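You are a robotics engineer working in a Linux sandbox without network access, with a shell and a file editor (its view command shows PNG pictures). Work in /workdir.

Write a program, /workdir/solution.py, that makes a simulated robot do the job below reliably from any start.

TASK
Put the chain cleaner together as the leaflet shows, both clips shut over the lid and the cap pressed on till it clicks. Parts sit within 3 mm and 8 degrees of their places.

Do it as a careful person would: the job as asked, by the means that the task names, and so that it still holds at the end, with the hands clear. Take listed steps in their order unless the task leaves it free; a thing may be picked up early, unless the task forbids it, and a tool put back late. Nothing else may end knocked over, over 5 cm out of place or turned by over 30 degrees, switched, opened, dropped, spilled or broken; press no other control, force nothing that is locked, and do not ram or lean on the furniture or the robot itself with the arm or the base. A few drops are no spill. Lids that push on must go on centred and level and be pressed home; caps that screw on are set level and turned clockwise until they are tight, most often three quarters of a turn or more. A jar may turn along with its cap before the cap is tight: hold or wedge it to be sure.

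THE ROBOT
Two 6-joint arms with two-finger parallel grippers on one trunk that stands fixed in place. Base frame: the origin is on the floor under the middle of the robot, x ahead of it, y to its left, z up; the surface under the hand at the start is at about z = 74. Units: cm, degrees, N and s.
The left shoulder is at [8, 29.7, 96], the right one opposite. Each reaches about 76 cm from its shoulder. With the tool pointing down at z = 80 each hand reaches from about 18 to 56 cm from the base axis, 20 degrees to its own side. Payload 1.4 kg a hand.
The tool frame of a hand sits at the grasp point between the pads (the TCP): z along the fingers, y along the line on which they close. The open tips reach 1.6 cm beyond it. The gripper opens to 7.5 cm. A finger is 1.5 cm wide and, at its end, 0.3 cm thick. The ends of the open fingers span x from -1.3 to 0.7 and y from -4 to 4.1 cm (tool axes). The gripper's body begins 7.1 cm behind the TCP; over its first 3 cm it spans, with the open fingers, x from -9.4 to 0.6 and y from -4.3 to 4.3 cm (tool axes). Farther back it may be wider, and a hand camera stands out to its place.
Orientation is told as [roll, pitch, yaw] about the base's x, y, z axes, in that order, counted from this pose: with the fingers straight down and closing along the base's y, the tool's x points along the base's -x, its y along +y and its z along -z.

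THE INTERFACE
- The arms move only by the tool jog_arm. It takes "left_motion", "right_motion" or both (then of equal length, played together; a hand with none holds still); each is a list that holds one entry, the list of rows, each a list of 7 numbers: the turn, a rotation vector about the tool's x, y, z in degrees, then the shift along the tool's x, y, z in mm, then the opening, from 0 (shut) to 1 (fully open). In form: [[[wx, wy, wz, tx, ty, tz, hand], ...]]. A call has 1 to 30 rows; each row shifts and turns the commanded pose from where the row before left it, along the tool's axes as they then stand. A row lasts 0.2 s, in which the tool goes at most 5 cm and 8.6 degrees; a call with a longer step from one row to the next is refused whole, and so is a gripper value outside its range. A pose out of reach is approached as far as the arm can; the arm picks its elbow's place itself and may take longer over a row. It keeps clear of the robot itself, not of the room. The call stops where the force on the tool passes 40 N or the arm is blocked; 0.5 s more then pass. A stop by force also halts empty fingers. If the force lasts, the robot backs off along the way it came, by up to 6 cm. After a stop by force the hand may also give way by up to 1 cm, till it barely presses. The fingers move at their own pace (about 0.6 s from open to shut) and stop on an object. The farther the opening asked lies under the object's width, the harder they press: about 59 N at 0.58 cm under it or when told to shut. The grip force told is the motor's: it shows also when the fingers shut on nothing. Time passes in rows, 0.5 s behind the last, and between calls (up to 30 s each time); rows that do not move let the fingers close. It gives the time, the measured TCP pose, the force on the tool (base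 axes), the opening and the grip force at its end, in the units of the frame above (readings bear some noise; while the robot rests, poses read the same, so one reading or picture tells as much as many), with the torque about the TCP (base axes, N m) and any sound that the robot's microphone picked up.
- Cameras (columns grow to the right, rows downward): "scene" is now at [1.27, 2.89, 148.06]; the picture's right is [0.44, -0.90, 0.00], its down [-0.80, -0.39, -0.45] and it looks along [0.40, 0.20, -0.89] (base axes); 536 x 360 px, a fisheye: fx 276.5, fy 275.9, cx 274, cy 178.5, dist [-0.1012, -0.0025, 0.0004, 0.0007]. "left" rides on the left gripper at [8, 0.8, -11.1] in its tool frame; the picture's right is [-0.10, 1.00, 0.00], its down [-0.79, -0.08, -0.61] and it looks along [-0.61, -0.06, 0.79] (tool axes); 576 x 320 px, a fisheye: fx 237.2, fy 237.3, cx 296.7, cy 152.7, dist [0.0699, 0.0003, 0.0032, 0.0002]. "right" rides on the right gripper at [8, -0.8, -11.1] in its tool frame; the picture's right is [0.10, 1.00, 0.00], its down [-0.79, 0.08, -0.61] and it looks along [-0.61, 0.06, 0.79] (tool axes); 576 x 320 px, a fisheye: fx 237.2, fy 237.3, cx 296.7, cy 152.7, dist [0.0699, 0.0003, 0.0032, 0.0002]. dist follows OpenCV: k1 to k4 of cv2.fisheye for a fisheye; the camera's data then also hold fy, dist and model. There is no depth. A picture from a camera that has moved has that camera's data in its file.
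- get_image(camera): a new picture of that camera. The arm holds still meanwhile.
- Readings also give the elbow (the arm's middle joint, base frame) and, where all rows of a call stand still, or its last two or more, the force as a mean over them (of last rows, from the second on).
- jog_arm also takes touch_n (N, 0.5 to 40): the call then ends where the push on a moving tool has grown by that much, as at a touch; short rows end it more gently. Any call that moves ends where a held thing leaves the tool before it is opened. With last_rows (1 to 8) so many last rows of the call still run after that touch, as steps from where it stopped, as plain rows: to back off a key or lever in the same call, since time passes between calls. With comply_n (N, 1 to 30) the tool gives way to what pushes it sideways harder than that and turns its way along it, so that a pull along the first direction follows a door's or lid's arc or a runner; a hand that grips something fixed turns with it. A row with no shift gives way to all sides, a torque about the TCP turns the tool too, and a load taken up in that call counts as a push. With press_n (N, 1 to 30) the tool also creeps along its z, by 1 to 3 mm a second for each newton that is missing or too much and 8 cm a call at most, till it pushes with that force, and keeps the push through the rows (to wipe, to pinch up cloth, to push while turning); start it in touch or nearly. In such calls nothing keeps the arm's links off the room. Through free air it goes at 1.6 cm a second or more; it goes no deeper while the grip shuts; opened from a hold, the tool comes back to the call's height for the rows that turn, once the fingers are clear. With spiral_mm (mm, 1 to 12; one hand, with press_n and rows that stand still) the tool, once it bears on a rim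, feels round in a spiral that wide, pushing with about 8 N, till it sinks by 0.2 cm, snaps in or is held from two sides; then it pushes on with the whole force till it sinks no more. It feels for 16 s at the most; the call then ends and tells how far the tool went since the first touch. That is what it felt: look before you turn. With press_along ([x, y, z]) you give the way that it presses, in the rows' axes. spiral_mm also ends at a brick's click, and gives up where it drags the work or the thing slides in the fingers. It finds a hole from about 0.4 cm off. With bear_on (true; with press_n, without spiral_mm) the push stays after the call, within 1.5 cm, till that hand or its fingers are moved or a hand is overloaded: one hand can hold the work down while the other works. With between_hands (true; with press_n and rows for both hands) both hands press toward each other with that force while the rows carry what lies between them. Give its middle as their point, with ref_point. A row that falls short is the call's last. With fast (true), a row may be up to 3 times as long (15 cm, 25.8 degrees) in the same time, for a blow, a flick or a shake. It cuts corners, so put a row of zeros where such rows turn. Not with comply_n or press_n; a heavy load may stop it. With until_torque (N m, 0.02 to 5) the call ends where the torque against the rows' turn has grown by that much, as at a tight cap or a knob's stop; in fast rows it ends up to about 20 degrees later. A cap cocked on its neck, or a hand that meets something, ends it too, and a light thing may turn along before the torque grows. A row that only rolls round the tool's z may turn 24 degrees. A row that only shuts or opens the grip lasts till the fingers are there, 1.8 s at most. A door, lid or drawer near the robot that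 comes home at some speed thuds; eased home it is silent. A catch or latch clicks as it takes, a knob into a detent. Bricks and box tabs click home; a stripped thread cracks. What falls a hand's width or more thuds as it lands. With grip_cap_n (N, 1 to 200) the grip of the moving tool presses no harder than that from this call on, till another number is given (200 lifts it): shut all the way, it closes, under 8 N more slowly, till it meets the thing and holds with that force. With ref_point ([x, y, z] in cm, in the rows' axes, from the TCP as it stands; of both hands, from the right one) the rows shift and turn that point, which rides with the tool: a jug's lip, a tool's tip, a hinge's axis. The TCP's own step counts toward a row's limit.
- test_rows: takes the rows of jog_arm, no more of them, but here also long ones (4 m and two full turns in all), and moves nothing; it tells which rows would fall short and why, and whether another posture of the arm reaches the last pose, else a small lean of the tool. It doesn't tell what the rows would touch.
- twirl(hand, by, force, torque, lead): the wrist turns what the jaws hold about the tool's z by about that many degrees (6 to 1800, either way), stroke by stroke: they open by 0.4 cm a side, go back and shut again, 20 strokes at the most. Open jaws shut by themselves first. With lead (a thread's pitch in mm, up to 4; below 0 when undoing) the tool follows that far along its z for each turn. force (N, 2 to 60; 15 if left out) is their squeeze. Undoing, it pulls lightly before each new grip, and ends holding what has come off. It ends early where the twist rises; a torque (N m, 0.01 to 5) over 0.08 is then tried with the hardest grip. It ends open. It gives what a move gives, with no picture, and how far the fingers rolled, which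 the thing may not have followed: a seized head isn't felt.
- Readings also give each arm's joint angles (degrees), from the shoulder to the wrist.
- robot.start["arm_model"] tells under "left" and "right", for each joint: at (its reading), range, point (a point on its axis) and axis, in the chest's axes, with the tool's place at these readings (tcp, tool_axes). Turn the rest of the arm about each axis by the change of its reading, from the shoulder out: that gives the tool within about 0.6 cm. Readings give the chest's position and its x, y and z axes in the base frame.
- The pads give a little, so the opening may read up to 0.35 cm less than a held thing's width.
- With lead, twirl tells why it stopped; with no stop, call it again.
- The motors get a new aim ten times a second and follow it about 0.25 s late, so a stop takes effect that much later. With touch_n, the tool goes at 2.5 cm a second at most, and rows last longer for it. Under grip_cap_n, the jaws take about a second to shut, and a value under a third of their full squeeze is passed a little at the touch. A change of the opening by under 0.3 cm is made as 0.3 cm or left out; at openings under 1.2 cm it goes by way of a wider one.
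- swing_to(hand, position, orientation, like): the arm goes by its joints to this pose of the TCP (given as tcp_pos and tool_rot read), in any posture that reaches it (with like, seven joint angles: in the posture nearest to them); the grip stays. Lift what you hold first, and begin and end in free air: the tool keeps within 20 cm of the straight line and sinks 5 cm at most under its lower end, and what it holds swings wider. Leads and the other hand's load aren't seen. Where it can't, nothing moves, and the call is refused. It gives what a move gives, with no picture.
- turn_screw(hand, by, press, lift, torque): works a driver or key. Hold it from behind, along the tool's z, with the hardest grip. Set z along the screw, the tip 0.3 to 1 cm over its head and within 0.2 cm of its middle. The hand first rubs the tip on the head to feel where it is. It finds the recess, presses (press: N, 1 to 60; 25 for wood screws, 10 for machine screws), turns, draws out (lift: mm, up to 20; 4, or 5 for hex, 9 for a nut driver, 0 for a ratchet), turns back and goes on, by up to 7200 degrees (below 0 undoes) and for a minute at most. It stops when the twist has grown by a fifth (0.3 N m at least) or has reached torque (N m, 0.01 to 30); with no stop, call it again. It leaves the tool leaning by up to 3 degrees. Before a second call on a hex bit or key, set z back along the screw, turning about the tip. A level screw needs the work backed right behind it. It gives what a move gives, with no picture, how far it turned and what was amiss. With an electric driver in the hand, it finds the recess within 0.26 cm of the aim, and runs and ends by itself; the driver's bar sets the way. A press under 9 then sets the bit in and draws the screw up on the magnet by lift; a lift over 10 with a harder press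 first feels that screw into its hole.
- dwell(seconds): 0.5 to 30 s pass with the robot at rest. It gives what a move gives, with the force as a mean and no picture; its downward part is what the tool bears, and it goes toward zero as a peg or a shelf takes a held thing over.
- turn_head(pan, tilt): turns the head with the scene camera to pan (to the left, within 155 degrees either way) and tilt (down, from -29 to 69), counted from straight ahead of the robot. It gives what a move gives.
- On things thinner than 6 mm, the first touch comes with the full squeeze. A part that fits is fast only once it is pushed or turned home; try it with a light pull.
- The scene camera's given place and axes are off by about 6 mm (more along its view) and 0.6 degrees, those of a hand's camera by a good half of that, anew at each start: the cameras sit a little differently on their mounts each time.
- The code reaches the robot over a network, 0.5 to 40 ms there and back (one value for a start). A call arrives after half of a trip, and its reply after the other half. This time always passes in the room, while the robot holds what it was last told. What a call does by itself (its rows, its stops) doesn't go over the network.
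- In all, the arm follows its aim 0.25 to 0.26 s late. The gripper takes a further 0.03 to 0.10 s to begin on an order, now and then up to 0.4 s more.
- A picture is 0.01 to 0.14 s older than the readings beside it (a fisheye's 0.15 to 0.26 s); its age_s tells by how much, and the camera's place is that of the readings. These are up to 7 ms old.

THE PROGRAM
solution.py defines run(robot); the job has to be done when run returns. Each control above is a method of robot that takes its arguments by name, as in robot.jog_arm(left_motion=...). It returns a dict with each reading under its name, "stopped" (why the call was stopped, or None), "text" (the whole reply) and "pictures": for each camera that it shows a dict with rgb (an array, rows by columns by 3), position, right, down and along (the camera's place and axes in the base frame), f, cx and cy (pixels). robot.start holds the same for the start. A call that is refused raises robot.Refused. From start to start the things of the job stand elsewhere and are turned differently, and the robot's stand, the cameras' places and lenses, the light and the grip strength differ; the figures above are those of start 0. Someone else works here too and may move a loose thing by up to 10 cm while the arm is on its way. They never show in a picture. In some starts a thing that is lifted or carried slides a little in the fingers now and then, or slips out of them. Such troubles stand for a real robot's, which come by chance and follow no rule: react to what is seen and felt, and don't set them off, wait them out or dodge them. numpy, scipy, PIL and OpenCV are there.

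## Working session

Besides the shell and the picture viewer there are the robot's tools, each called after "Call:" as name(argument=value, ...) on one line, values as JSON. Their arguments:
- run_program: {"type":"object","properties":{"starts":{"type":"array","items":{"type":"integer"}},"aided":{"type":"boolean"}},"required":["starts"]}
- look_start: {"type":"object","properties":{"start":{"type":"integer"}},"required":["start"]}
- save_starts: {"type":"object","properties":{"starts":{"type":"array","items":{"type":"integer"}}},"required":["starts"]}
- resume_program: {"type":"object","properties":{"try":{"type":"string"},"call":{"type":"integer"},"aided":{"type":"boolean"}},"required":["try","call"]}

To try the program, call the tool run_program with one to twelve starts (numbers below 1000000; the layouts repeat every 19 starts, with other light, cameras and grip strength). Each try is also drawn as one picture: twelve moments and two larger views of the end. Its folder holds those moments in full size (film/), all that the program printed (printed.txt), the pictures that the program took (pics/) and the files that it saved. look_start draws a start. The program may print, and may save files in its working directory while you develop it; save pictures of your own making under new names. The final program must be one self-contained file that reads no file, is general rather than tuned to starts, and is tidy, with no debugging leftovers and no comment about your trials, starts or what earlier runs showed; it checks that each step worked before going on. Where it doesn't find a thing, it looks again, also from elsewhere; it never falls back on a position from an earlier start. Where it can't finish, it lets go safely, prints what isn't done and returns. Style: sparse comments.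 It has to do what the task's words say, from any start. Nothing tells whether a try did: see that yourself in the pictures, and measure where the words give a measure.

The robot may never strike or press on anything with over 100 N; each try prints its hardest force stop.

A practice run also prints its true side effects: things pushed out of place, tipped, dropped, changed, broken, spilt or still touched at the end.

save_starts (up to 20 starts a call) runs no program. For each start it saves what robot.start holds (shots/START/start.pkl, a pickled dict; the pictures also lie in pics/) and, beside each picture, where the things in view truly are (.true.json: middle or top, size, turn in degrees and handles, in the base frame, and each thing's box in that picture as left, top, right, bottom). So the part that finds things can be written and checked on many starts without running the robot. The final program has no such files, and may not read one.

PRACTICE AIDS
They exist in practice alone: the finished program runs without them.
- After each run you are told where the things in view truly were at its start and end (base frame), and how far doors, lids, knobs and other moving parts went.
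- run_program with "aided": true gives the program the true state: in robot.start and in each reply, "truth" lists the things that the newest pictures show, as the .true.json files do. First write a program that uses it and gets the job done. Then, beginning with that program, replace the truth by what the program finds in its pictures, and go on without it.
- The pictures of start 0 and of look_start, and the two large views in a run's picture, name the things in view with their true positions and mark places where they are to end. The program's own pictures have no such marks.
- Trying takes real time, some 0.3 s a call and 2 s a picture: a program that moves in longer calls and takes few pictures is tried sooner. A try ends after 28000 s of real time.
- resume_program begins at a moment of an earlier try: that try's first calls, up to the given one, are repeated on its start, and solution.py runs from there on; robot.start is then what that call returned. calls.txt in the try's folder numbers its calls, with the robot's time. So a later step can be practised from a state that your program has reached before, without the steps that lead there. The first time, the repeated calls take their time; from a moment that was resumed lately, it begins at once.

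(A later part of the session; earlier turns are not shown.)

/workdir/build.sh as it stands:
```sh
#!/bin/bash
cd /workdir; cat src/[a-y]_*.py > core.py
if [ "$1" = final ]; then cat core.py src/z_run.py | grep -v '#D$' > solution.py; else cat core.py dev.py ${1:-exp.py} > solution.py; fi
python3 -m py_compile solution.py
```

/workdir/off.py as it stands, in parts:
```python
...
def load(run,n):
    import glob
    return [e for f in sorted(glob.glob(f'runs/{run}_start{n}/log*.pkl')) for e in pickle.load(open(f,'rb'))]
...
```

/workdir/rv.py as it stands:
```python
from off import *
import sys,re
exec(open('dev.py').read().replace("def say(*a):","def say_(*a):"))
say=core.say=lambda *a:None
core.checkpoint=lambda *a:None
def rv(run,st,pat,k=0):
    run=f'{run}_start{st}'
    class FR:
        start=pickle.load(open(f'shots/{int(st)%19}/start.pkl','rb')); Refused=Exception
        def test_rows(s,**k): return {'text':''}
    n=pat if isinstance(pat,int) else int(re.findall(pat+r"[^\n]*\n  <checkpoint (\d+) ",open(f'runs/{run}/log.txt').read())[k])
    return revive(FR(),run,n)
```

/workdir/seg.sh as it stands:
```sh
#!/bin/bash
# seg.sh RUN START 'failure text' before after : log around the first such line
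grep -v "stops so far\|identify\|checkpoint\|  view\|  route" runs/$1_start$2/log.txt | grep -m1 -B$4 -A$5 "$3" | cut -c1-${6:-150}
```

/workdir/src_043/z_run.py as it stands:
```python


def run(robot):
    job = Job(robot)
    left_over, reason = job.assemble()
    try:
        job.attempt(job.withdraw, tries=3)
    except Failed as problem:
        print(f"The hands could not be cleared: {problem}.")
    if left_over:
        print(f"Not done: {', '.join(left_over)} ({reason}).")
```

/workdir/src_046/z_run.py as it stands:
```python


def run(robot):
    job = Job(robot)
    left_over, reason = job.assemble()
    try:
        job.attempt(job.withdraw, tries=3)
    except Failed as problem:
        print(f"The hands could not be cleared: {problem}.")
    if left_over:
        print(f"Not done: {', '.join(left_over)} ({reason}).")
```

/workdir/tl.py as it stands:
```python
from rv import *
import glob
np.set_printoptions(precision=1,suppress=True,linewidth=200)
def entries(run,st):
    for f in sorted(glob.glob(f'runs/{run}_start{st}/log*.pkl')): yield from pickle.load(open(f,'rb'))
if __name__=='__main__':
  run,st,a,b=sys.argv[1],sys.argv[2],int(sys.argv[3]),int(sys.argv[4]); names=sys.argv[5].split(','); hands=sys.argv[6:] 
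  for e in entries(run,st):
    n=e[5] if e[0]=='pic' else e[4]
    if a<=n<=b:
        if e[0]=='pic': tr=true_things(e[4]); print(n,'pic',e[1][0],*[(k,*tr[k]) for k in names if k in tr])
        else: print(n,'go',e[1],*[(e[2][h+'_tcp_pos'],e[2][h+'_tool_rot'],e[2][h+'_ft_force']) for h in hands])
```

Call:
run_program(starts=[0,2,3,6,12,13], aided=true)

```text
start 0: the program ran to its end; ended at 685 s after 374 calls; force stops 0; side effects: none; picture: runs/048_start0/film.png
truly, at the start (base frame, cm): blue cleaner tub middle [35.6, 14.5, 76.4], turned 1.0 degrees; round magnet middle [36.9, -6.6, 75.1], turned 162.0 degrees; yellow sponge middle [43.8, 22.3, 76.7], turned 58.0 degrees; brush wheel middle [55.5, 6.9, 75.6], turned 132.0 degrees; paddle wheel middle [41.3, 5.8, 75.6], turned -117.0 degrees; brush wheel middle [50.1, 13.8, 75.6], turned -174.0 degrees; clear cleaner lid middle [47.4, -9.5, 75.8], turned -118.0 degrees; black handle middle [34.4, 28.0, 75.1], turned 6.0 degrees; orange filler cap middle [35.3, 8.2, 74.6], turned -102.0 degrees; back orange clip middle [36.4, 19.6, 77.6], turned to 80.0 degrees (shut 0.0, open 80.0); front orange clip middle [36.5, 11.6, 77.6], turned to 80.0 degrees (shut 0.0, open 80.0); twenty-one tooth sprocket middle [23.9, -24.6, 77.7], turned -107.0 degrees; sixteen tooth sprocket middle [35.1, -24.4, 77.7], turned -119.0 degrees; thirteen tooth sprocket middle [44.5, -25.2, 77.7], turned -112.0 degrees; scrap tray middle [47.2, 40.8, 75.1], turned -90.0 degrees; fifteen tooth sprocket middle [34.1, -34.4, 77.7], turned -83.0 degrees
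truly, at the end (base frame, cm): blue cleaner tub middle [35.4, 19.2, 76.4], turned -20.0 degrees; round magnet middle [36.9, -6.6, 75.1], turned 162.0 degrees; yellow sponge middle [41.6, 18.2, 77.1], turned -20.0 degrees; brush wheel middle [55.5, 6.9, 75.6], turned 132.0 degrees; paddle wheel middle [34.8, 20.7, 78.1], turned 160.0 degrees; brush wheel middle [50.1, 13.8, 75.6], turned -174.0 degrees; clear cleaner lid middle [34.0, 4.0, 76.1], turned -9.0 degrees; black handle middle [29.5, 15.5, 75.3], turned -21.0 degrees; orange filler cap middle [31.0, 5.4, 74.7], turned -142.0 degrees; front orange clip middle [35.2, 16.2, 77.3], turned to 95.0 degrees (shut 0.0, open 80.0); back orange clip middle [38.0, 23.7, 77.3], turned to 95.0 degrees (shut 0.0, open 80.0); seventeen tooth sprocket middle [23.3, -46.2, 77.7], turned -68.0 degrees; nineteen tooth sprocket middle [23.5, -36.0, 77.7], turned -104.0 degrees; fourteen tooth sprocket middle [33.5, -44.6, 77.7], turned -74.0 degrees; blue spacer middle [22.3, -55.7, 77.1], turned -90.0 degrees; blue spacer middle [28.7, -55.7, 77.1], turned -90.0 degrees
truly, parts that move: back orange clip turns from 0 (shut) to 80 (open) degrees: 80 at the start, 80 to 95 on the way, 95 at the end; front orange clip turns from 0 (shut) to 80 (open) degrees: 80 at the start, 80 to 95 on the way, 95 at the end

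start 2: the program ran to its end; ended at 536 s after 305 calls; force stops 0; side effects: none; picture: runs/048_start2/film.png
truly, at the start (base frame, cm): blue cleaner tub middle [47.9, 12.6, 76.4], turned -102.0 degrees; round magnet middle [46.9, -7.2, 75.1], turned -11.0 degrees; yellow sponge middle [51.0, -11.8, 76.7], turned 169.0 degrees; brush wheel middle [46.9, 25.2, 75.6], turned -42.0 degrees; paddle wheel middle [64.4, 31.5, 75.6], turned 179.0 degrees; brush wheel middle [58.2, 14.2, 75.6], turned 90.0 degrees; clear cleaner lid middle [57.3, -7.0, 75.8], turned -89.0 degrees; black handle middle [60.3, 5.4, 75.1], turned 98.0 degrees; seventeen tooth sprocket middle [28.3, -41.2, 77.7], turned -68.0 degrees; blue spacer middle [27.3, -50.7, 77.1], turned -90.0 degrees; fourteen tooth sprocket middle [38.5, -39.6, 77.7], turned -74.0 degrees; blue spacer middle [33.7, -50.7, 77.1], turned -90.0 degrees; nineteen tooth sprocket middle [28.5, -31.0, 77.7], turned -104.0 degrees; blue spacer middle [40.1, -50.7, 77.1], turned -90.0 degrees; front orange clip middle [44.9, 12.4, 77.6], turned to 80.0 degrees (shut 0.0, open 80.0); fifteen tooth sprocket middle [39.1, -29.4, 77.7], turned -83.0 degrees
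truly, at the end (base frame, cm): blue cleaner tub middle [34.0, 18.7, 76.4], turned -18.0 degrees; round magnet middle [46.9, -7.2, 75.1], turned -11.0 degrees; yellow sponge middle [40.1, 18.0, 77.1], turned 160.0 degrees; brush wheel middle [46.9, 25.2, 75.6], turned -42.0 degrees; paddle wheel middle [33.3, 20.2, 78.1], turned 162.0 degrees; brush wheel middle [58.2, 14.2, 75.6], turned 90.0 degrees; clear cleaner lid middle [39.8, 5.9, 75.9], turned 26.0 degrees; black handle middle [28.2, 14.7, 75.3], turned -18.0 degrees; orange filler cap middle [63.6, 0.5, 74.6], turned -71.0 degrees; front orange clip middle [33.9, 15.7, 77.5], turned to 85.2 degrees (shut 0.0, open 80.0); back orange clip middle [36.4, 23.3, 77.6], turned to 80.3 degrees (shut 0.0, open 80.0); seventeen tooth sprocket middle [28.3, -41.2, 77.7], turned -68.0 degrees; blue spacer middle [27.3, -50.7, 77.1], turned -90.0 degrees; nineteen tooth sprocket middle [28.5, -31.0, 77.7], turned -104.0 degrees; blue spacer middle [33.7, -50.7, 77.1], turned -90.0 degrees; fourteen tooth sprocket middle [38.5, -39.6, 77.7], turned -74.0 degrees
truly, parts that move: front orange clip turns from 0 (shut) to 80 (open) degrees: 80 at the start, 80 to 85.2 on the way, 85.2 at the end; back orange clip turns from 0 (shut) to 80 (open) degrees: 80 at the start, 80 to 80.3 on the way, 80.3 at the end

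start 3: the program ran to its end; ended at 534 s after 284 calls; force stops 0; side effects: none; picture: runs/048_start3/film.png
truly, at the start (base frame, cm): blue cleaner tub middle [37.5, 17.3, 76.4], turned -92.0 degrees; round magnet middle [65.5, -9.4, 75.1], turned 43.0 degrees; yellow sponge middle [56.6, 7.1, 76.7], turned -147.0 degrees; brush wheel middle [53.7, 14.4, 75.6], turned -8.0 degrees; paddle wheel middle [63.5, 23.5, 75.6], turned -155.0 degrees; brush wheel middle [45.9, 9.5, 75.6], turned 25.0 degrees; clear cleaner lid middle [57.0, -5.8, 75.8], turned -109.0 degrees; black handle middle [54.7, 27.0, 75.1], turned -160.0 degrees; orange filler cap middle [28.0, 2.1, 74.6], turned -135.0 degrees; front orange clip middle [34.6, 16.5, 77.6], turned to 80.0 degrees (shut 0.0, open 80.0); twenty-one tooth sprocket middle [28.9, -19.6, 77.7], turned -107.0 degrees; back orange clip middle [42.6, 16.2, 77.6], turned to 80.0 degrees (shut 0.0, open 80.0); sixteen tooth sprocket middle [40.1, -19.4, 77.7], turned -119.0 degrees; nineteen tooth sprocket middle [28.5, -31.0, 77.7], turned -104.0 degrees; fifteen tooth sprocket middle [39.1, -29.4, 77.7], turned -83.0 degrees; thirteen tooth sprocket middle [49.5, -20.2, 77.7], turned -112.0 degrees
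truly, at the end (base frame, cm): blue cleaner tub middle [34.6, 19.3, 76.4], turned -19.0 degrees; round magnet middle [65.5, -9.4, 75.1], turned 43.0 degrees; yellow sponge middle [40.7, 18.3, 77.1], turned 162.0 degrees; brush wheel middle [53.7, 14.4, 75.6], turned -8.0 degrees; paddle wheel middle [34.0, 20.8, 78.1], turned 161.0 degrees; brush wheel middle [45.9, 9.5, 75.6], turned 25.0 degrees; clear cleaner lid middle [39.8, 36.8, 76.3], turned 161.0 degrees; black handle middle [28.8, 15.4, 75.3], turned -19.0 degrees; orange filler cap middle [28.0, 2.1, 74.6], turned -135.0 degrees; back orange clip middle [37.1, 23.9, 77.3], turned to 95.0 degrees (shut 0.0, open 80.0); front orange clip middle [34.5, 16.3, 77.6], turned to 80.3 degrees (shut 0.0, open 80.0); seventeen tooth sprocket middle [28.3, -41.2, 77.7], turned -68.0 degrees; blue spacer middle [27.3, -50.7, 77.1], turned -90.0 degrees; blue spacer middle [33.7, -50.7, 77.1], turned -90.0 degrees; nineteen tooth sprocket middle [28.5, -31.0, 77.7], turned -104.0 degrees; fourteen tooth sprocket middle [38.5, -39.6, 77.7], turned -74.0 degrees
truly, parts that move: front orange clip turns from 0 (shut) to 80 (open) degrees: 80 at the start, 80 to 80.3 on the way, 80.3 at the end; back orange clip turns from 0 (shut) to 80 (open) degrees: 80 at the start, 80 to 95 on the way, 95 at the end

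start 6: the program ran to its end; ended at 611 s after 330 calls; force stops 0; side effects: none; picture: runs/048_start6/film.png
truly, at the start (base frame, cm): blue cleaner tub middle [34.2, 16.2, 76.4], turned 18.0 degrees; round magnet middle [28.5, 5.0, 75.1], turned 82.0 degrees; yellow sponge middle [55.9, 1.6, 76.7], turned 162.0 degrees; brush wheel middle [58.7, 18.0, 75.6], turned -52.0 degrees; paddle wheel middle [45.2, 2.3, 75.6], turned -16.0 degrees; brush wheel middle [36.4, 30.8, 75.6], turned -4.0 degrees; clear cleaner lid middle [53.8, -7.3, 75.8], turned 0.0 degrees; black handle middle [45.6, 23.3, 75.1], turned -3.0 degrees; orange filler cap middle [36.4, 7.6, 74.6], turned -137.0 degrees; fourteen tooth sprocket middle [33.5, -44.6, 77.7], turned -74.0 degrees; seventeen tooth sprocket middle [23.3, -46.2, 77.7], turned -68.0 degrees; nineteen tooth sprocket middle [23.5, -36.0, 77.7], turned -104.0 degrees; back orange clip middle [33.5, 21.3, 77.6], turned to 80.0 degrees (shut 0.0, open 80.0); fifteen tooth sprocket middle [34.1, -34.4, 77.7], turned -83.0 degrees; blue spacer middle [28.7, -55.7, 77.1], turned -90.0 degrees; front orange clip middle [35.9, 13.7, 77.6], turned to 80.0 degrees (shut 0.0, open 80.0)
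truly, at the end (base frame, cm): blue cleaner tub middle [34.8, 18.8, 76.4], turned -21.0 degrees; round magnet middle [28.5, 5.0, 75.1], turned 82.0 degrees; yellow sponge middle [41.0, 17.7, 77.1], turned 159.0 degrees; brush wheel middle [58.7, 18.0, 75.6], turned -52.0 degrees; paddle wheel middle [34.2, 20.2, 78.1], turned -21.0 degrees; brush wheel middle [32.2, 28.9, 75.7], turned -122.0 degrees; clear cleaner lid middle [44.9, 27.6, 75.8], turned -12.0 degrees; black handle middle [28.8, 15.0, 75.3], turned -21.0 degrees; orange filler cap middle [36.4, 7.6, 74.6], turned -137.0 degrees; back orange clip middle [37.4, 23.2, 77.3], turned to 95.0 degrees (shut 0.0, open 80.0); front orange clip middle [34.5, 15.8, 77.6], turned to 80.3 degrees (shut 0.0, open 80.0); seventeen tooth sprocket middle [23.3, -46.2, 77.7], turned -68.0 degrees; nineteen tooth sprocket middle [23.5, -36.0, 77.7], turned -104.0 degrees; scrap tray middle [47.2, 40.8, 75.1], turned -90.0 degrees; blue spacer middle [22.3, -55.7, 77.1], turned -90.0 degrees; fourteen tooth sprocket middle [33.5, -44.6, 77.7], turned -74.0 degrees
truly, parts that move: back orange clip turns from 0 (shut) to 80 (open) degrees: 80 at the start, 80 to 95 on the way, 95 at the end; front orange clip turns from 0 (shut) to 80 (open) degrees: 80 at the start, 80 to 80.3 on the way, 80.3 at the end

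start 12: the program ran to its end; ended at 525 s after 293 calls; force stops 0; side effects: none; picture: runs/048_start12/film.png
truly, at the start (base frame, cm): blue cleaner tub middle [47.9, -5.1, 76.4], turned -97.0 degrees; round magnet middle [45.6, -16.3, 75.1], turned 14.0 degrees; yellow sponge middle [56.0, 0.0, 76.7], turned -42.0 degrees; brush wheel middle [29.5, -3.6, 75.6], turned -150.0 degrees; paddle wheel middle [47.9, 15.0, 75.6], turned -22.0 degrees; brush wheel middle [38.2, 2.0, 75.6], turned 122.0 degrees; clear cleaner lid middle [54.2, -27.7, 75.8], turned -99.0 degrees; black handle middle [54.4, 14.8, 75.1], turned 6.0 degrees; orange filler cap middle [44.9, -22.5, 74.6], turned 19.0 degrees; front orange clip middle [45.0, -5.6, 77.6], turned to 80.0 degrees (shut 0.0, open 80.0); sixteen tooth sprocket middle [35.1, -39.4, 77.7], turned -119.0 degrees; twenty-one tooth sprocket middle [23.9, -39.6, 77.7], turned -107.0 degrees; thirteen tooth sprocket middle [44.5, -40.2, 77.7], turned -112.0 degrees; scrap tray middle [47.2, 25.8, 75.1], turned -90.0 degrees; fifteen tooth sprocket middle [34.1, -49.4, 77.7], turned -83.0 degrees; new seal middle [43.7, 34.5, 74.5], turned -90.0 degrees
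truly, at the end (base frame, cm): blue cleaner tub middle [36.0, 15.8, 76.4], turned -23.0 degrees; round magnet middle [45.6, -16.3, 75.1], turned 14.0 degrees; yellow sponge middle [42.1, 14.3, 77.1], turned -23.0 degrees; brush wheel middle [29.5, -3.6, 75.6], turned -150.0 degrees; paddle wheel middle [35.4, 17.3, 78.1], turned -23.0 degrees; brush wheel middle [26.2, -33.6, 75.7], turned 64.0 degrees; clear cleaner lid middle [39.5, 4.6, 75.8], turned -166.0 degrees; black handle middle [29.9, 12.3, 75.3], turned -23.0 degrees; orange filler cap middle [44.9, -22.5, 74.6], turned 19.0 degrees; front orange clip middle [35.7, 12.8, 77.6], turned to 80.3 degrees (shut 0.0, open 80.0); back orange clip middle [38.8, 20.2, 77.6], turned to 80.5 degrees (shut 0.0, open 80.0); scrap tray middle [47.2, 25.8, 75.1], turned -90.0 degrees; twenty-one tooth sprocket middle [23.9, -39.6, 77.7], turned -107.0 degrees; nineteen tooth sprocket middle [23.5, -51.0, 77.7], turned -104.0 degrees; new seal middle [43.7, 34.5, 74.5], turned -90.0 degrees; fifteen tooth sprocket middle [34.1, -49.4, 77.7], turned -83.0 degrees
truly, parts that move: front orange clip turns from 0 (shut) to 80 (open) degrees: 80 at the start, 80 to 80.3 on the way, 80.3 at the end; back orange clip turns from 0 (shut) to 80 (open) degrees: 80 at the start, 80 to 80.5 on the way, 80.5 at the end

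start 13: the program ran to its end; ended at 651 s after 348 calls; force stops 0; side effects: none; picture: runs/048_start13/film.png
truly, at the start (base frame, cm): blue cleaner tub middle [44.1, 18.9, 76.4], turned 97.0 degrees; round magnet middle [62.0, 5.6, 75.1], turned -118.0 degrees; yellow sponge middle [46.1, -9.6, 76.7], turned 161.0 degrees; brush wheel middle [62.4, 38.3, 75.6], turned 162.0 degrees; paddle wheel middle [62.2, 21.3, 75.6], turned 86.0 degrees; brush wheel middle [45.8, -0.6, 75.6], turned -149.0 degrees; clear cleaner lid middle [55.1, -2.8, 75.8], turned 97.0 degrees; black handle middle [52.7, 28.0, 75.1], turned -4.0 degrees; orange filler cap middle [39.7, -1.0, 74.6], turned -141.0 degrees; seventeen tooth sprocket middle [28.3, -41.2, 77.7], turned -68.0 degrees; blue spacer middle [27.3, -50.7, 77.1], turned -90.0 degrees; fourteen tooth sprocket middle [38.5, -39.6, 77.7], turned -74.0 degrees; blue spacer middle [33.7, -50.7, 77.1], turned -90.0 degrees; nineteen tooth sprocket middle [28.5, -31.0, 77.7], turned -104.0 degrees; blue spacer middle [40.1, -50.7, 77.1], turned -90.0 degrees; fifteen tooth sprocket middle [39.1, -29.4, 77.7], turned -83.0 degrees
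truly, at the end (base frame, cm): blue cleaner tub middle [36.5, 17.8, 76.4], turned -20.0 degrees; round magnet middle [62.0, 5.6, 75.1], turned -118.0 degrees; yellow sponge middle [42.6, 16.7, 77.1], turned 160.0 degrees; brush wheel middle [62.4, 38.3, 75.6], turned 162.0 degrees; paddle wheel middle [35.8, 19.3, 78.1], turned -20.0 degrees; brush wheel middle [40.0, -5.9, 75.7], turned 39.0 degrees; clear cleaner lid middle [38.5, 4.4, 75.9], turned -171.0 degrees; black handle middle [30.7, 14.0, 75.3], turned -20.0 degrees; orange filler cap middle [39.7, -1.0, 74.6], turned -141.0 degrees; front orange clip middle [36.3, 14.8, 77.3], turned to 92.9 degrees (shut 0.0, open 80.0); back orange clip middle [39.0, 22.3, 77.6], turned to 80.4 degrees (shut 0.0, open 80.0); seventeen tooth sprocket middle [28.3, -41.2, 77.7], turned -68.0 degrees; blue spacer middle [27.3, -50.7, 77.1], turned -90.0 degrees; nineteen tooth sprocket middle [28.5, -31.0, 77.7], turned -104.0 degrees; blue spacer middle [33.7, -50.7, 77.1], turned -90.0 degrees; fourteen tooth sprocket middle [38.5, -39.6, 77.7], turned -74.0 degrees
truly, parts that move: back orange clip turns from 0 (shut) to 80 (open) degrees: 80 at the start, 80 to 80.4 on the way, 80.4 at the end; front orange clip turns from 0 (shut) to 80 (open) degrees: 80 at the start, 80 to 92.9 on the way, 92.9 at the end
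```

```bash
cd /workdir && for s in 0 2 3 6 12 13; do echo "== $s"; grep "DROPPED\|leaning\|FAILED\|DONE\|took lid\|move lid\|Failed\|Error" runs/048_start$s/log.txt | grep -v "raise\|File" | sed 's/array//g' | cut -c1-130; done
```

```text
== 0
  FAILED the handle has moved
  move lid right 0.1 [26.5 -4. ] 90
    took lid width 4.37 17.5
    took lid width 4.37 18.2
DROPPED 0 (([27.3, 20.5, 78.6]), -25.0, 34) (([35.4, 19.2, 76.4]), -21.0, 0)
      leaning [27.7 20.5 77.2] -17 34 0.9533333333333334 0.9128168552569558 0.532520325203252
      leaning [27.6 20.6 77.1] -18 34 0.9521531100478469 0.8911046142416374 0.7761194029850746
  move lid right 1.3 [26.5 -4. ] 90
    took lid width 4.37 17.7
    took lid width 4.37 17.9
DROPPED 1 (([38.5, 22.4, 80.3]), -26.0, 30) (([35.4, 19.2, 76.4]), -21.0, 0)
      leaning [37.6 20.9 78.8] -27 29 0.9823529411764705 0.9347518476891903 0.461086637298091
      leaning [37.6 20.9 78.9] -26 29 0.970873786407767 0.8958104391643872 0.20858164481525626
      leaning [37.5 21.  78.9] 153 30 0.9427083333333334 0.729967293820726 0.7426210153482881
    took lid width 4.42 17.7
DROPPED 2 (([34. ,  4. , 76.1]), -9.0, 172) (([35.4, 19.2, 76.4]), -20.0, 0)
<run_path>.Failed: overturned
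== 2
  move lid right 1.1 [34.  1.] 0
    took lid width 4.36 17.5
    took lid width 4.36 18.0
DROPPED 0 (([39.8,  5.9, 75.9]), 26.0, 153) (([34. , 18.7, 76.4]), -18.0, 0)
<run_path>.Failed: overturned
== 3
  FAILED the handle has moved
  move lid right 0.6 [34. -4.] 30
    took lid width 4.37 22.3
    took lid width 4.35 21.9
DROPPED 0 (([39.8, 36.8, 76.3]), 161.0, 99) (([34.6, 19.3, 76.4]), -19.0, 0)
<run_path>.Failed: overturned
== 6
  move lid right 0.2 [31.5 -4. ] 30
    took lid width 4.37 20.9
    took lid width 4.35 20.8
DROPPED 0 (([44.9, 27.6, 75.8]), -12.0, 180) (([34.8, 18.8, 76.4]), -21.0, 0)
<run_path>.Failed: overturned
== 12
  move lid right 0.2 [ 34.  -11.5] 30
    took lid width 4.35 21.6
    took lid width 4.37 21.9
DROPPED 0 (([39.5,  4.6, 75.8]), -166.0, 180) (([36. , 15.8, 76.4]), -23.0, 0)
<run_path>.Failed: overturned
== 13
  move lid right 2.1 [31.5 -4. ] -60
    took lid width 0.0 0.0
  FAILED the lid is not in the fingers
  move lid right 2.2 [31.5 -4. ] -60
  FAILED the lid has moved
  move lid left 2.6 [46.5 33.5] -30
    took lid width 1.22 20.2
    took lid width 4.37 17.3
DROPPED 0 (([38.5,  4.4, 75.9]), -171.0, 153) (([36.5, 17.8, 76.4]), -20.0, 0)
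<run_path>.Failed: overturned
```

```bash
cd /workdir && export OMP_NUM_THREADS=1 OPENBLAS_NUM_THREADS=1; ./seg.sh 048 13 'not in the fingers' 6 8; ./seg.sh 048 0 'handle has moved' 2 2; ./seg.sh 048 3 'handle has moved' 2 2; cat t84.py | head -30; grep -l "slipped" runs/0[34]*_start*/log.txt | while read f; do echo -n "$f: "; grep -h "FAILED.*slipped" $f | tr '\n' ' '; echo; done
```

```text
  move lid right 2.1 [31.5 -4. ] -60
      [277] r lid 0.98 magnet 0.81 err [-6.3  2.8  0.5] 0.1
      [279] r lid 0.98 magnet 0.83 err [-6.3  2.6  0.5] 0.0
      MOVED magnet 0.29 0.55
      [284] r lid 0.97 magnet 0.89 err [-10.1   0.7   0.5] 0.1
    took lid width 0.0 0.0
  FAILED the lid is not in the fingers
STEP fetch ('lid',) 1
  move lid right 2.2 [31.5 -4. ] -60
      [297] r lid 0.95 magnet 0.92 err [-9.3 -0.1  0.5] 0.2
  FAILED the lid has moved
STEP fetch ('lid',) 2
  move lid left 2.6 [46.5 33.5] -30
      [309] l lid 0.99 err [-9.   0.5  0.5] 0.2
      [311] l lid 0.94 magnet 0.79 err [-8.9  0.6  0.5] 0.2
  move handle left 0.5 [29.  53.5] 150
      [65] l handle 0.00 tub 0.77 sponge 0.79 err [-38.6 -90.4   0.5] -3.9
  FAILED the handle has moved
STEP fit ('sponge',) 1
  move tub left 0.0 [35.6 19.2] -20
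STEP fit ('handle',) 0
      [172] l handle 0.00 tub 0.64 err [-55.5  50.4   0.5] 1.4
  FAILED the handle has moved
STEP fit ('handle',) 1
  move handle left 1.0 [41.5 31. ] 90
from tl import *
N=0
for f in sorted(glob.glob('runs/0[34][0-9]_start*/log.txt')):
    L=open(f).read().split('\n'); run,st=f[5:-8].split('_start'); ev=[]; name=None; k=0; N+=1
    for l in L:
        if 'took' in l: name=l.split('took ')[1].split(' width')[0]; k+=1
        m=re.match(r' +\[(\d+)\] jog_arm stopped in row (\d+).*left the tool',l)
        if m: ev.append((int(m[1]),name,k,int(m[2])))
    if not ev: continue
    try: E=[(e[5],'p',true_things(e[4])) if e[0]=='pic' else (e[4],'g',e[2]) for e in entries(run,st)]
    except Exception: E=[]
    for n,name,k,row in ev:
        a=[e[2][name] for e in E if e[1]=='p' and e[0]<n and name in e[2]][-1:]; b=[e[2][name] for e in E if e[1]=='p' and e[0]>n and name in e[2]][:1]
        t=[e[2]['time'] for e in E if e[0]==n]
        print(run,st,n,t,name,'take#',k,'row',row,*[(x[0].tolist(),x[2]) for x in a+b],'DONE' if 'ALL DONE' in L else '-')
print(N)
```

```bash
cd /workdir && export OMP_NUM_THREADS=1 OPENBLAS_NUM_THREADS=1; python3 t84.py | cut -c1-150; python3 tl.py 048 13 276 297 lid right | cut -c1-150
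```

```text
033 5 48 [100.5] None take# 0 row 1 -
033 5 68 [133.2] None take# 0 row 5 -
033 5 94 [175.0] None take# 0 row 1 -
037 37 445 [755.4] lid take# 11 row 15 ([59.8, 1.9, 77.7], 2) ([32.3, 13.0, 78.5], 31) -
038 26 276 [508.9] sponge take# 6 row 2 ([42.3, 25.3, 77.3], 0) ([43.1, 12.0, 78.9], 2) DONE
039 45 267 [509.2] sponge take# 4 row 1 ([40.1, 1.8, 77.2], 0) -
039 46 407 [738.2] lid take# 11 row 8 ([42.5, 41.9, 75.9], 0) ([42.5, 41.9, 75.8], 0) DONE
040 48 106 [202.2] tub take# 3 row 5 ([31.1, 15.7, 79.3], 0) ([30.4, 14.3, 76.4], 0) DONE
040 58 156 [277.8] magnet take# 2 row 5 ([39.0, 14.5, 75.5], 0) ([39.0, 14.5, 75.5], 0) -
041 60 423 [754.4] lid take# 10 row 9 ([56.3, -6.7, 77.4], 2) ([50.6, -4.3, 75.8], 0) DONE
041 62 82 [167.6] tub take# 2 row 7 ([53.1, 7.5, 76.4], 0) ([52.6, 7.8, 76.4], 0) DONE
042 78 489 [879.0] lid take# 13 row 9 ([34.0, 0.8, 78.3], 1) ([39.6, 6.2, 75.8], 0) DONE
043 82 425 [726.2] lid take# 11 row 7 ([26.4, -3.8, 75.9], 0) ([26.6, -3.9, 75.8], 0) DONE
043 86 559 [887.9] lid take# 13 row 8 ([35.8, -1.0, 78.3], 1) ([35.2, 3.6, 75.8], 0) DONE
045 96 170 [296.5] magnet take# 2 row 8 ([39.1, 14.3, 75.5], 0) ([39.1, 14.3, 75.5], 0) DONE
045 96 494 [835.2] lid take# 11 row 9 ([35.8, 1.0, 78.4], 0) ([41.6, 7.9, 75.8], 0) DONE
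046 104 508 [971.9] lid take# 12 row 20 ([35.0, -1.4, 78.7], 1) ([30.8, -0.5, 78.7], 26) -
046 104 653 [1281.4] lid take# 13 row 6 ([30.7, -0.3, 78.7], 24) ([31.1, -2.8, 75.9], 177) -
142
276 go jog_arm ([61.83, -4.59, 83.27], [0.2, -32.6, 23.1], [8.1, 2.9, 0.5])
277 pic r ('lid', array([61.8, -4.5, 75.8]), 97.0, 0)
278 go jog_arm ([61.05, -4.46, 79.58], [0.0, -30.8, 23.3], [14.1, 6.0, -1.5])
279 pic r ('lid', array([61.8, -4.5, 75.8]), 97.0, 0)
280 go jog_arm ([61.41, -4.24, 80.35], [0.1, -31.9, 23.3], [-1.0, -0.8, -1.9])
281 go jog_arm ([61.94, -4.21, 81.52], [-0.5, -33.3, 23.5], [-12.9, -5.6, -1.5])
282 go jog_arm ([61.84, -4.22, 81.36], [-0.2, -32.8, 23.4], [9.5, 3.8, 1.3])
283 go jog_arm ([61.77, -4.01, 79.37], [-0.1, -33.1, 23.4], [12.7, 6.0, 1.1])
284 pic r ('lid', array([62.2, -4.3, 75.8]), 97.0, 0)
285 go jog_arm ([62.14, -3.9, 79.35], [0.2, -34.2, 22.9], [3.4, 1.4, -0.9])
286 go jog_arm ([62.02, -3.9, 79.34], [0.3, -34.0, 22.9], [-7.1, -1.9, -1.4])
287 go jog_arm ([62.04, -3.93, 79.33], [0.3, -34.2, 22.9], [-0.3, 0.5, -0.2])
288 go jog_arm ([62.05, -3.94, 79.28], [0.4, -34.1, 22.8], [-1.9, -1.0, 1.7])
289 go jog_arm ([62.03, -3.91, 79.28], [0.5, -34.2, 22.8], [-10.7, -5.1, -1.2])
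290 go jog_arm ([61.83, -3.78, 79.47], [0.9, -33.8, 22.9], [-6.5, -3.8, 0.6])
291 go jog_arm ([62.0, -3.7, 79.73], [0.9, -34.2, 22.9], [3.3, 1.8, 1.5])
292 go jog_arm ([62.0, -3.7, 79.73], [0.9, -34.2, 22.9], [3.9, 1.0, 0.9])
293 go swing_to ([62.0, -3.7, 79.73], [0.9, -34.2, 22.9], [3.2, 0.7, 2.0])
294 go swing_to ([62.02, -3.73, 79.77], [0.8, -34.2, 22.9], [0.3, 0.7, -1.2])
295 go jog_arm ([61.78, -3.85, 83.83], [0.7, -33.6, 23.0], [10.1, 4.7, 0.7])
296 go jog_arm ([61.72, -4.13, 83.4], [0.0, -33.2, 23.5], [0.4, 0.8, 2.2])
297 pic r ('lid', array([64. , -3.2, 75.8]), 93.0, 0)
```

```bash
cd /workdir && export OMP_NUM_THREADS=1 OPENBLAS_NUM_THREADS=1; cat > t85.py <<'E'
from tl import *
run,st,a,b,h=sys.argv[1],sys.argv[2],int(sys.argv[3]),int(sys.argv[4]),sys.argv[5]
for e in entries(run,st):
    if e[0]=='go' and a<=e[4]<=b:
        q=np.delete(np.array(e[2][h+'_joint angles']),2)
        print(e[4],e[1],e[2][h+'_tcp_pos'],q,e[3][h]-q,e[2][h+'_ft_force'])
ch=pickle.load(open(f'runs/{run}_start{st}/check.pkl','rb'))
for n in ch:
    if a-15<=n<=b+5: print(n,pickle.loads(ch[n])['arms'][h]['lag'].ravel())
E
python3 t85.py 048 13 274 296 right | cut -c1-150
```

```text
274 jog_arm [44.84, 7.26, 81.84] [ 37.1  48.3  79.4  19.9  63.2 -17.4] [-0.2 -0.4  0.2 -0.3  0.  -0.1] [-1.0, -0.5, -0.9]
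275 jog_arm [44.84, 7.26, 81.84] [ 37.1  48.3  79.4  19.9  63.2 -17.4] [-0.2 -0.4  0.2 -0.3  0.  -0.1] [-1.8, -0.3, -0.3]
276 jog_arm [61.83, -4.59, 83.27] [24.6 70.6 30.6 46.2 90.6  1.2] [ 0.3 -1.   1.7 -1.2  0.2  0.1] [8.1, 2.9, 0.5]
278 jog_arm [61.05, -4.46, 79.58] [25.  71.3 37.1 40.9 90.8  1.5] [-0.  -1.3 -0.6 -0.6  0.  -0.3] [14.1, 6.0, -1.5]
280 jog_arm [61.41, -4.24, 80.35] [25.1 71.  36.3 40.8 90.9  1.5] [-0.1 -1.  -1.5  0.6 -0.1 -0.2] [-1.0, -0.8, -1.9]
281 jog_arm [61.94, -4.21, 81.52] [25.  70.7 34.6 41.4 91.4  1.3] [-0.  -0.7  1.1 -0.  -0.2 -0.1] [-12.9, -5.6, -1.5]
282 jog_arm [61.84, -4.22, 81.36] [25.  71.  34.3 41.9 91.   1.3] [-0.  -1.   1.4 -0.5  0.  -0. ] [9.5, 3.8, 1.3]
283 jog_arm [61.77, -4.01, 79.37] [25.1 71.3 38.3 37.4 91.   1.4] [-0.1 -0.7  0.8 -0.5 -0.1 -0.1] [12.7, 6.0, 1.1]
285 jog_arm [62.14, -3.9, 79.35] [25.1 71.1 39.1 35.5 91.   1.8] [-0.1 -0.5  0.3  0.3 -0.1  0. ] [3.4, 1.4, -0.9]
286 jog_arm [62.02, -3.9, 79.34] [25.1 71.  39.2 35.7 90.9  1.8] [-0.1 -0.4  0.6  0.  -0.3  0. ] [-7.1, -1.9, -1.4]
287 jog_arm [62.04, -3.93, 79.33] [25.1 70.8 39.8 35.2 90.9  1.8] [-0.1 -0.2  0.3  0.5 -0.3  0. ] [-0.3, 0.5, -0.2]
288 jog_arm [62.05, -3.94, 79.28] [25.  70.8 39.9 35.2 90.8  1.8] [-0.  -0.2  0.9  0.5 -0.4  0. ] [-1.9, -1.0, 1.7]
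289 jog_arm [62.03, -3.91, 79.28] [25.  70.6 40.3 34.9 90.8  1.8] [-0.   0.   0.4  0.4 -0.7  0. ] [-10.7, -5.1, -1.2]
290 jog_arm [61.83, -3.78, 79.47] [25.1 70.6 39.7 35.8 90.4  1.8] [-0.1  0.   1.4 -0.7 -0.3  0. ] [-6.5, -3.8, 0.6]
291 jog_arm [62.0, -3.7, 79.73] [25.1 70.6 39.2 35.9 90.4  1.8] [-0.1  0.   1.9 -0.8 -0.3  0. ] [3.3, 1.8, 1.5]
292 jog_arm [62.0, -3.7, 79.73] [25.1 70.6 39.2 35.9 90.4  1.8] [-0.1  0.   1.9 -0.8 -0.3  0. ] [3.9, 1.0, 0.9]
293 swing_to [62.0, -3.7, 79.73] [25.1 70.6 39.2 35.9 90.4  1.8] [-0.1  0.   1.9 -0.8 -0.3  0. ] [3.2, 0.7, 2.0]
294 swing_to [62.02, -3.73, 79.77] [25.1 70.6 39.3 35.9 90.4  1.8] [-0.1  0.   1.8 -0.8 -0.3  0. ] [0.3, 0.7, -1.2]
295 jog_arm [61.78, -3.85, 83.83] [25.1 69.7 31.6 45.1 90.5  1.8] [ 0.  -0.5  0.5 -0.9 -0.1  0. ] [10.1, 4.7, 0.7]
296 jog_arm [61.72, -4.13, 83.4] [25.  69.8 32.2 44.8 90.8  1.3] [ 0.1  0.2 -0.1 -0.6 -0.2 -0.1] [0.4, 0.8, 2.2]
271 [-0.8 -1.7 -0.9 -1.5 -1.  -0.9  0.5  1.2  1.   1.2  1.2  0.6]
292 [-0.7 -1.7 -0.7 -1.4 -1.5 -0.9  0.5  0.9  1.6  1.2  1.1  0.7]
295 [-0.7 -1.7 -0.7 -1.4 -1.5 -0.9  0.5  0.9  1.6  1.1  1.1  0.7]
297 [-0.7 -1.7 -0.7 -1.4 -1.5 -0.9  0.6  1.   1.6  1.1  1.1  0.7]
300 [-0.7 -1.8 -0.7 -1.4 -1.5 -0.9  0.6  1.   1.5  1.1  1.1  0.7]
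```

```bash
cd /workdir && ./build.sh
```

```text
(no output)
```

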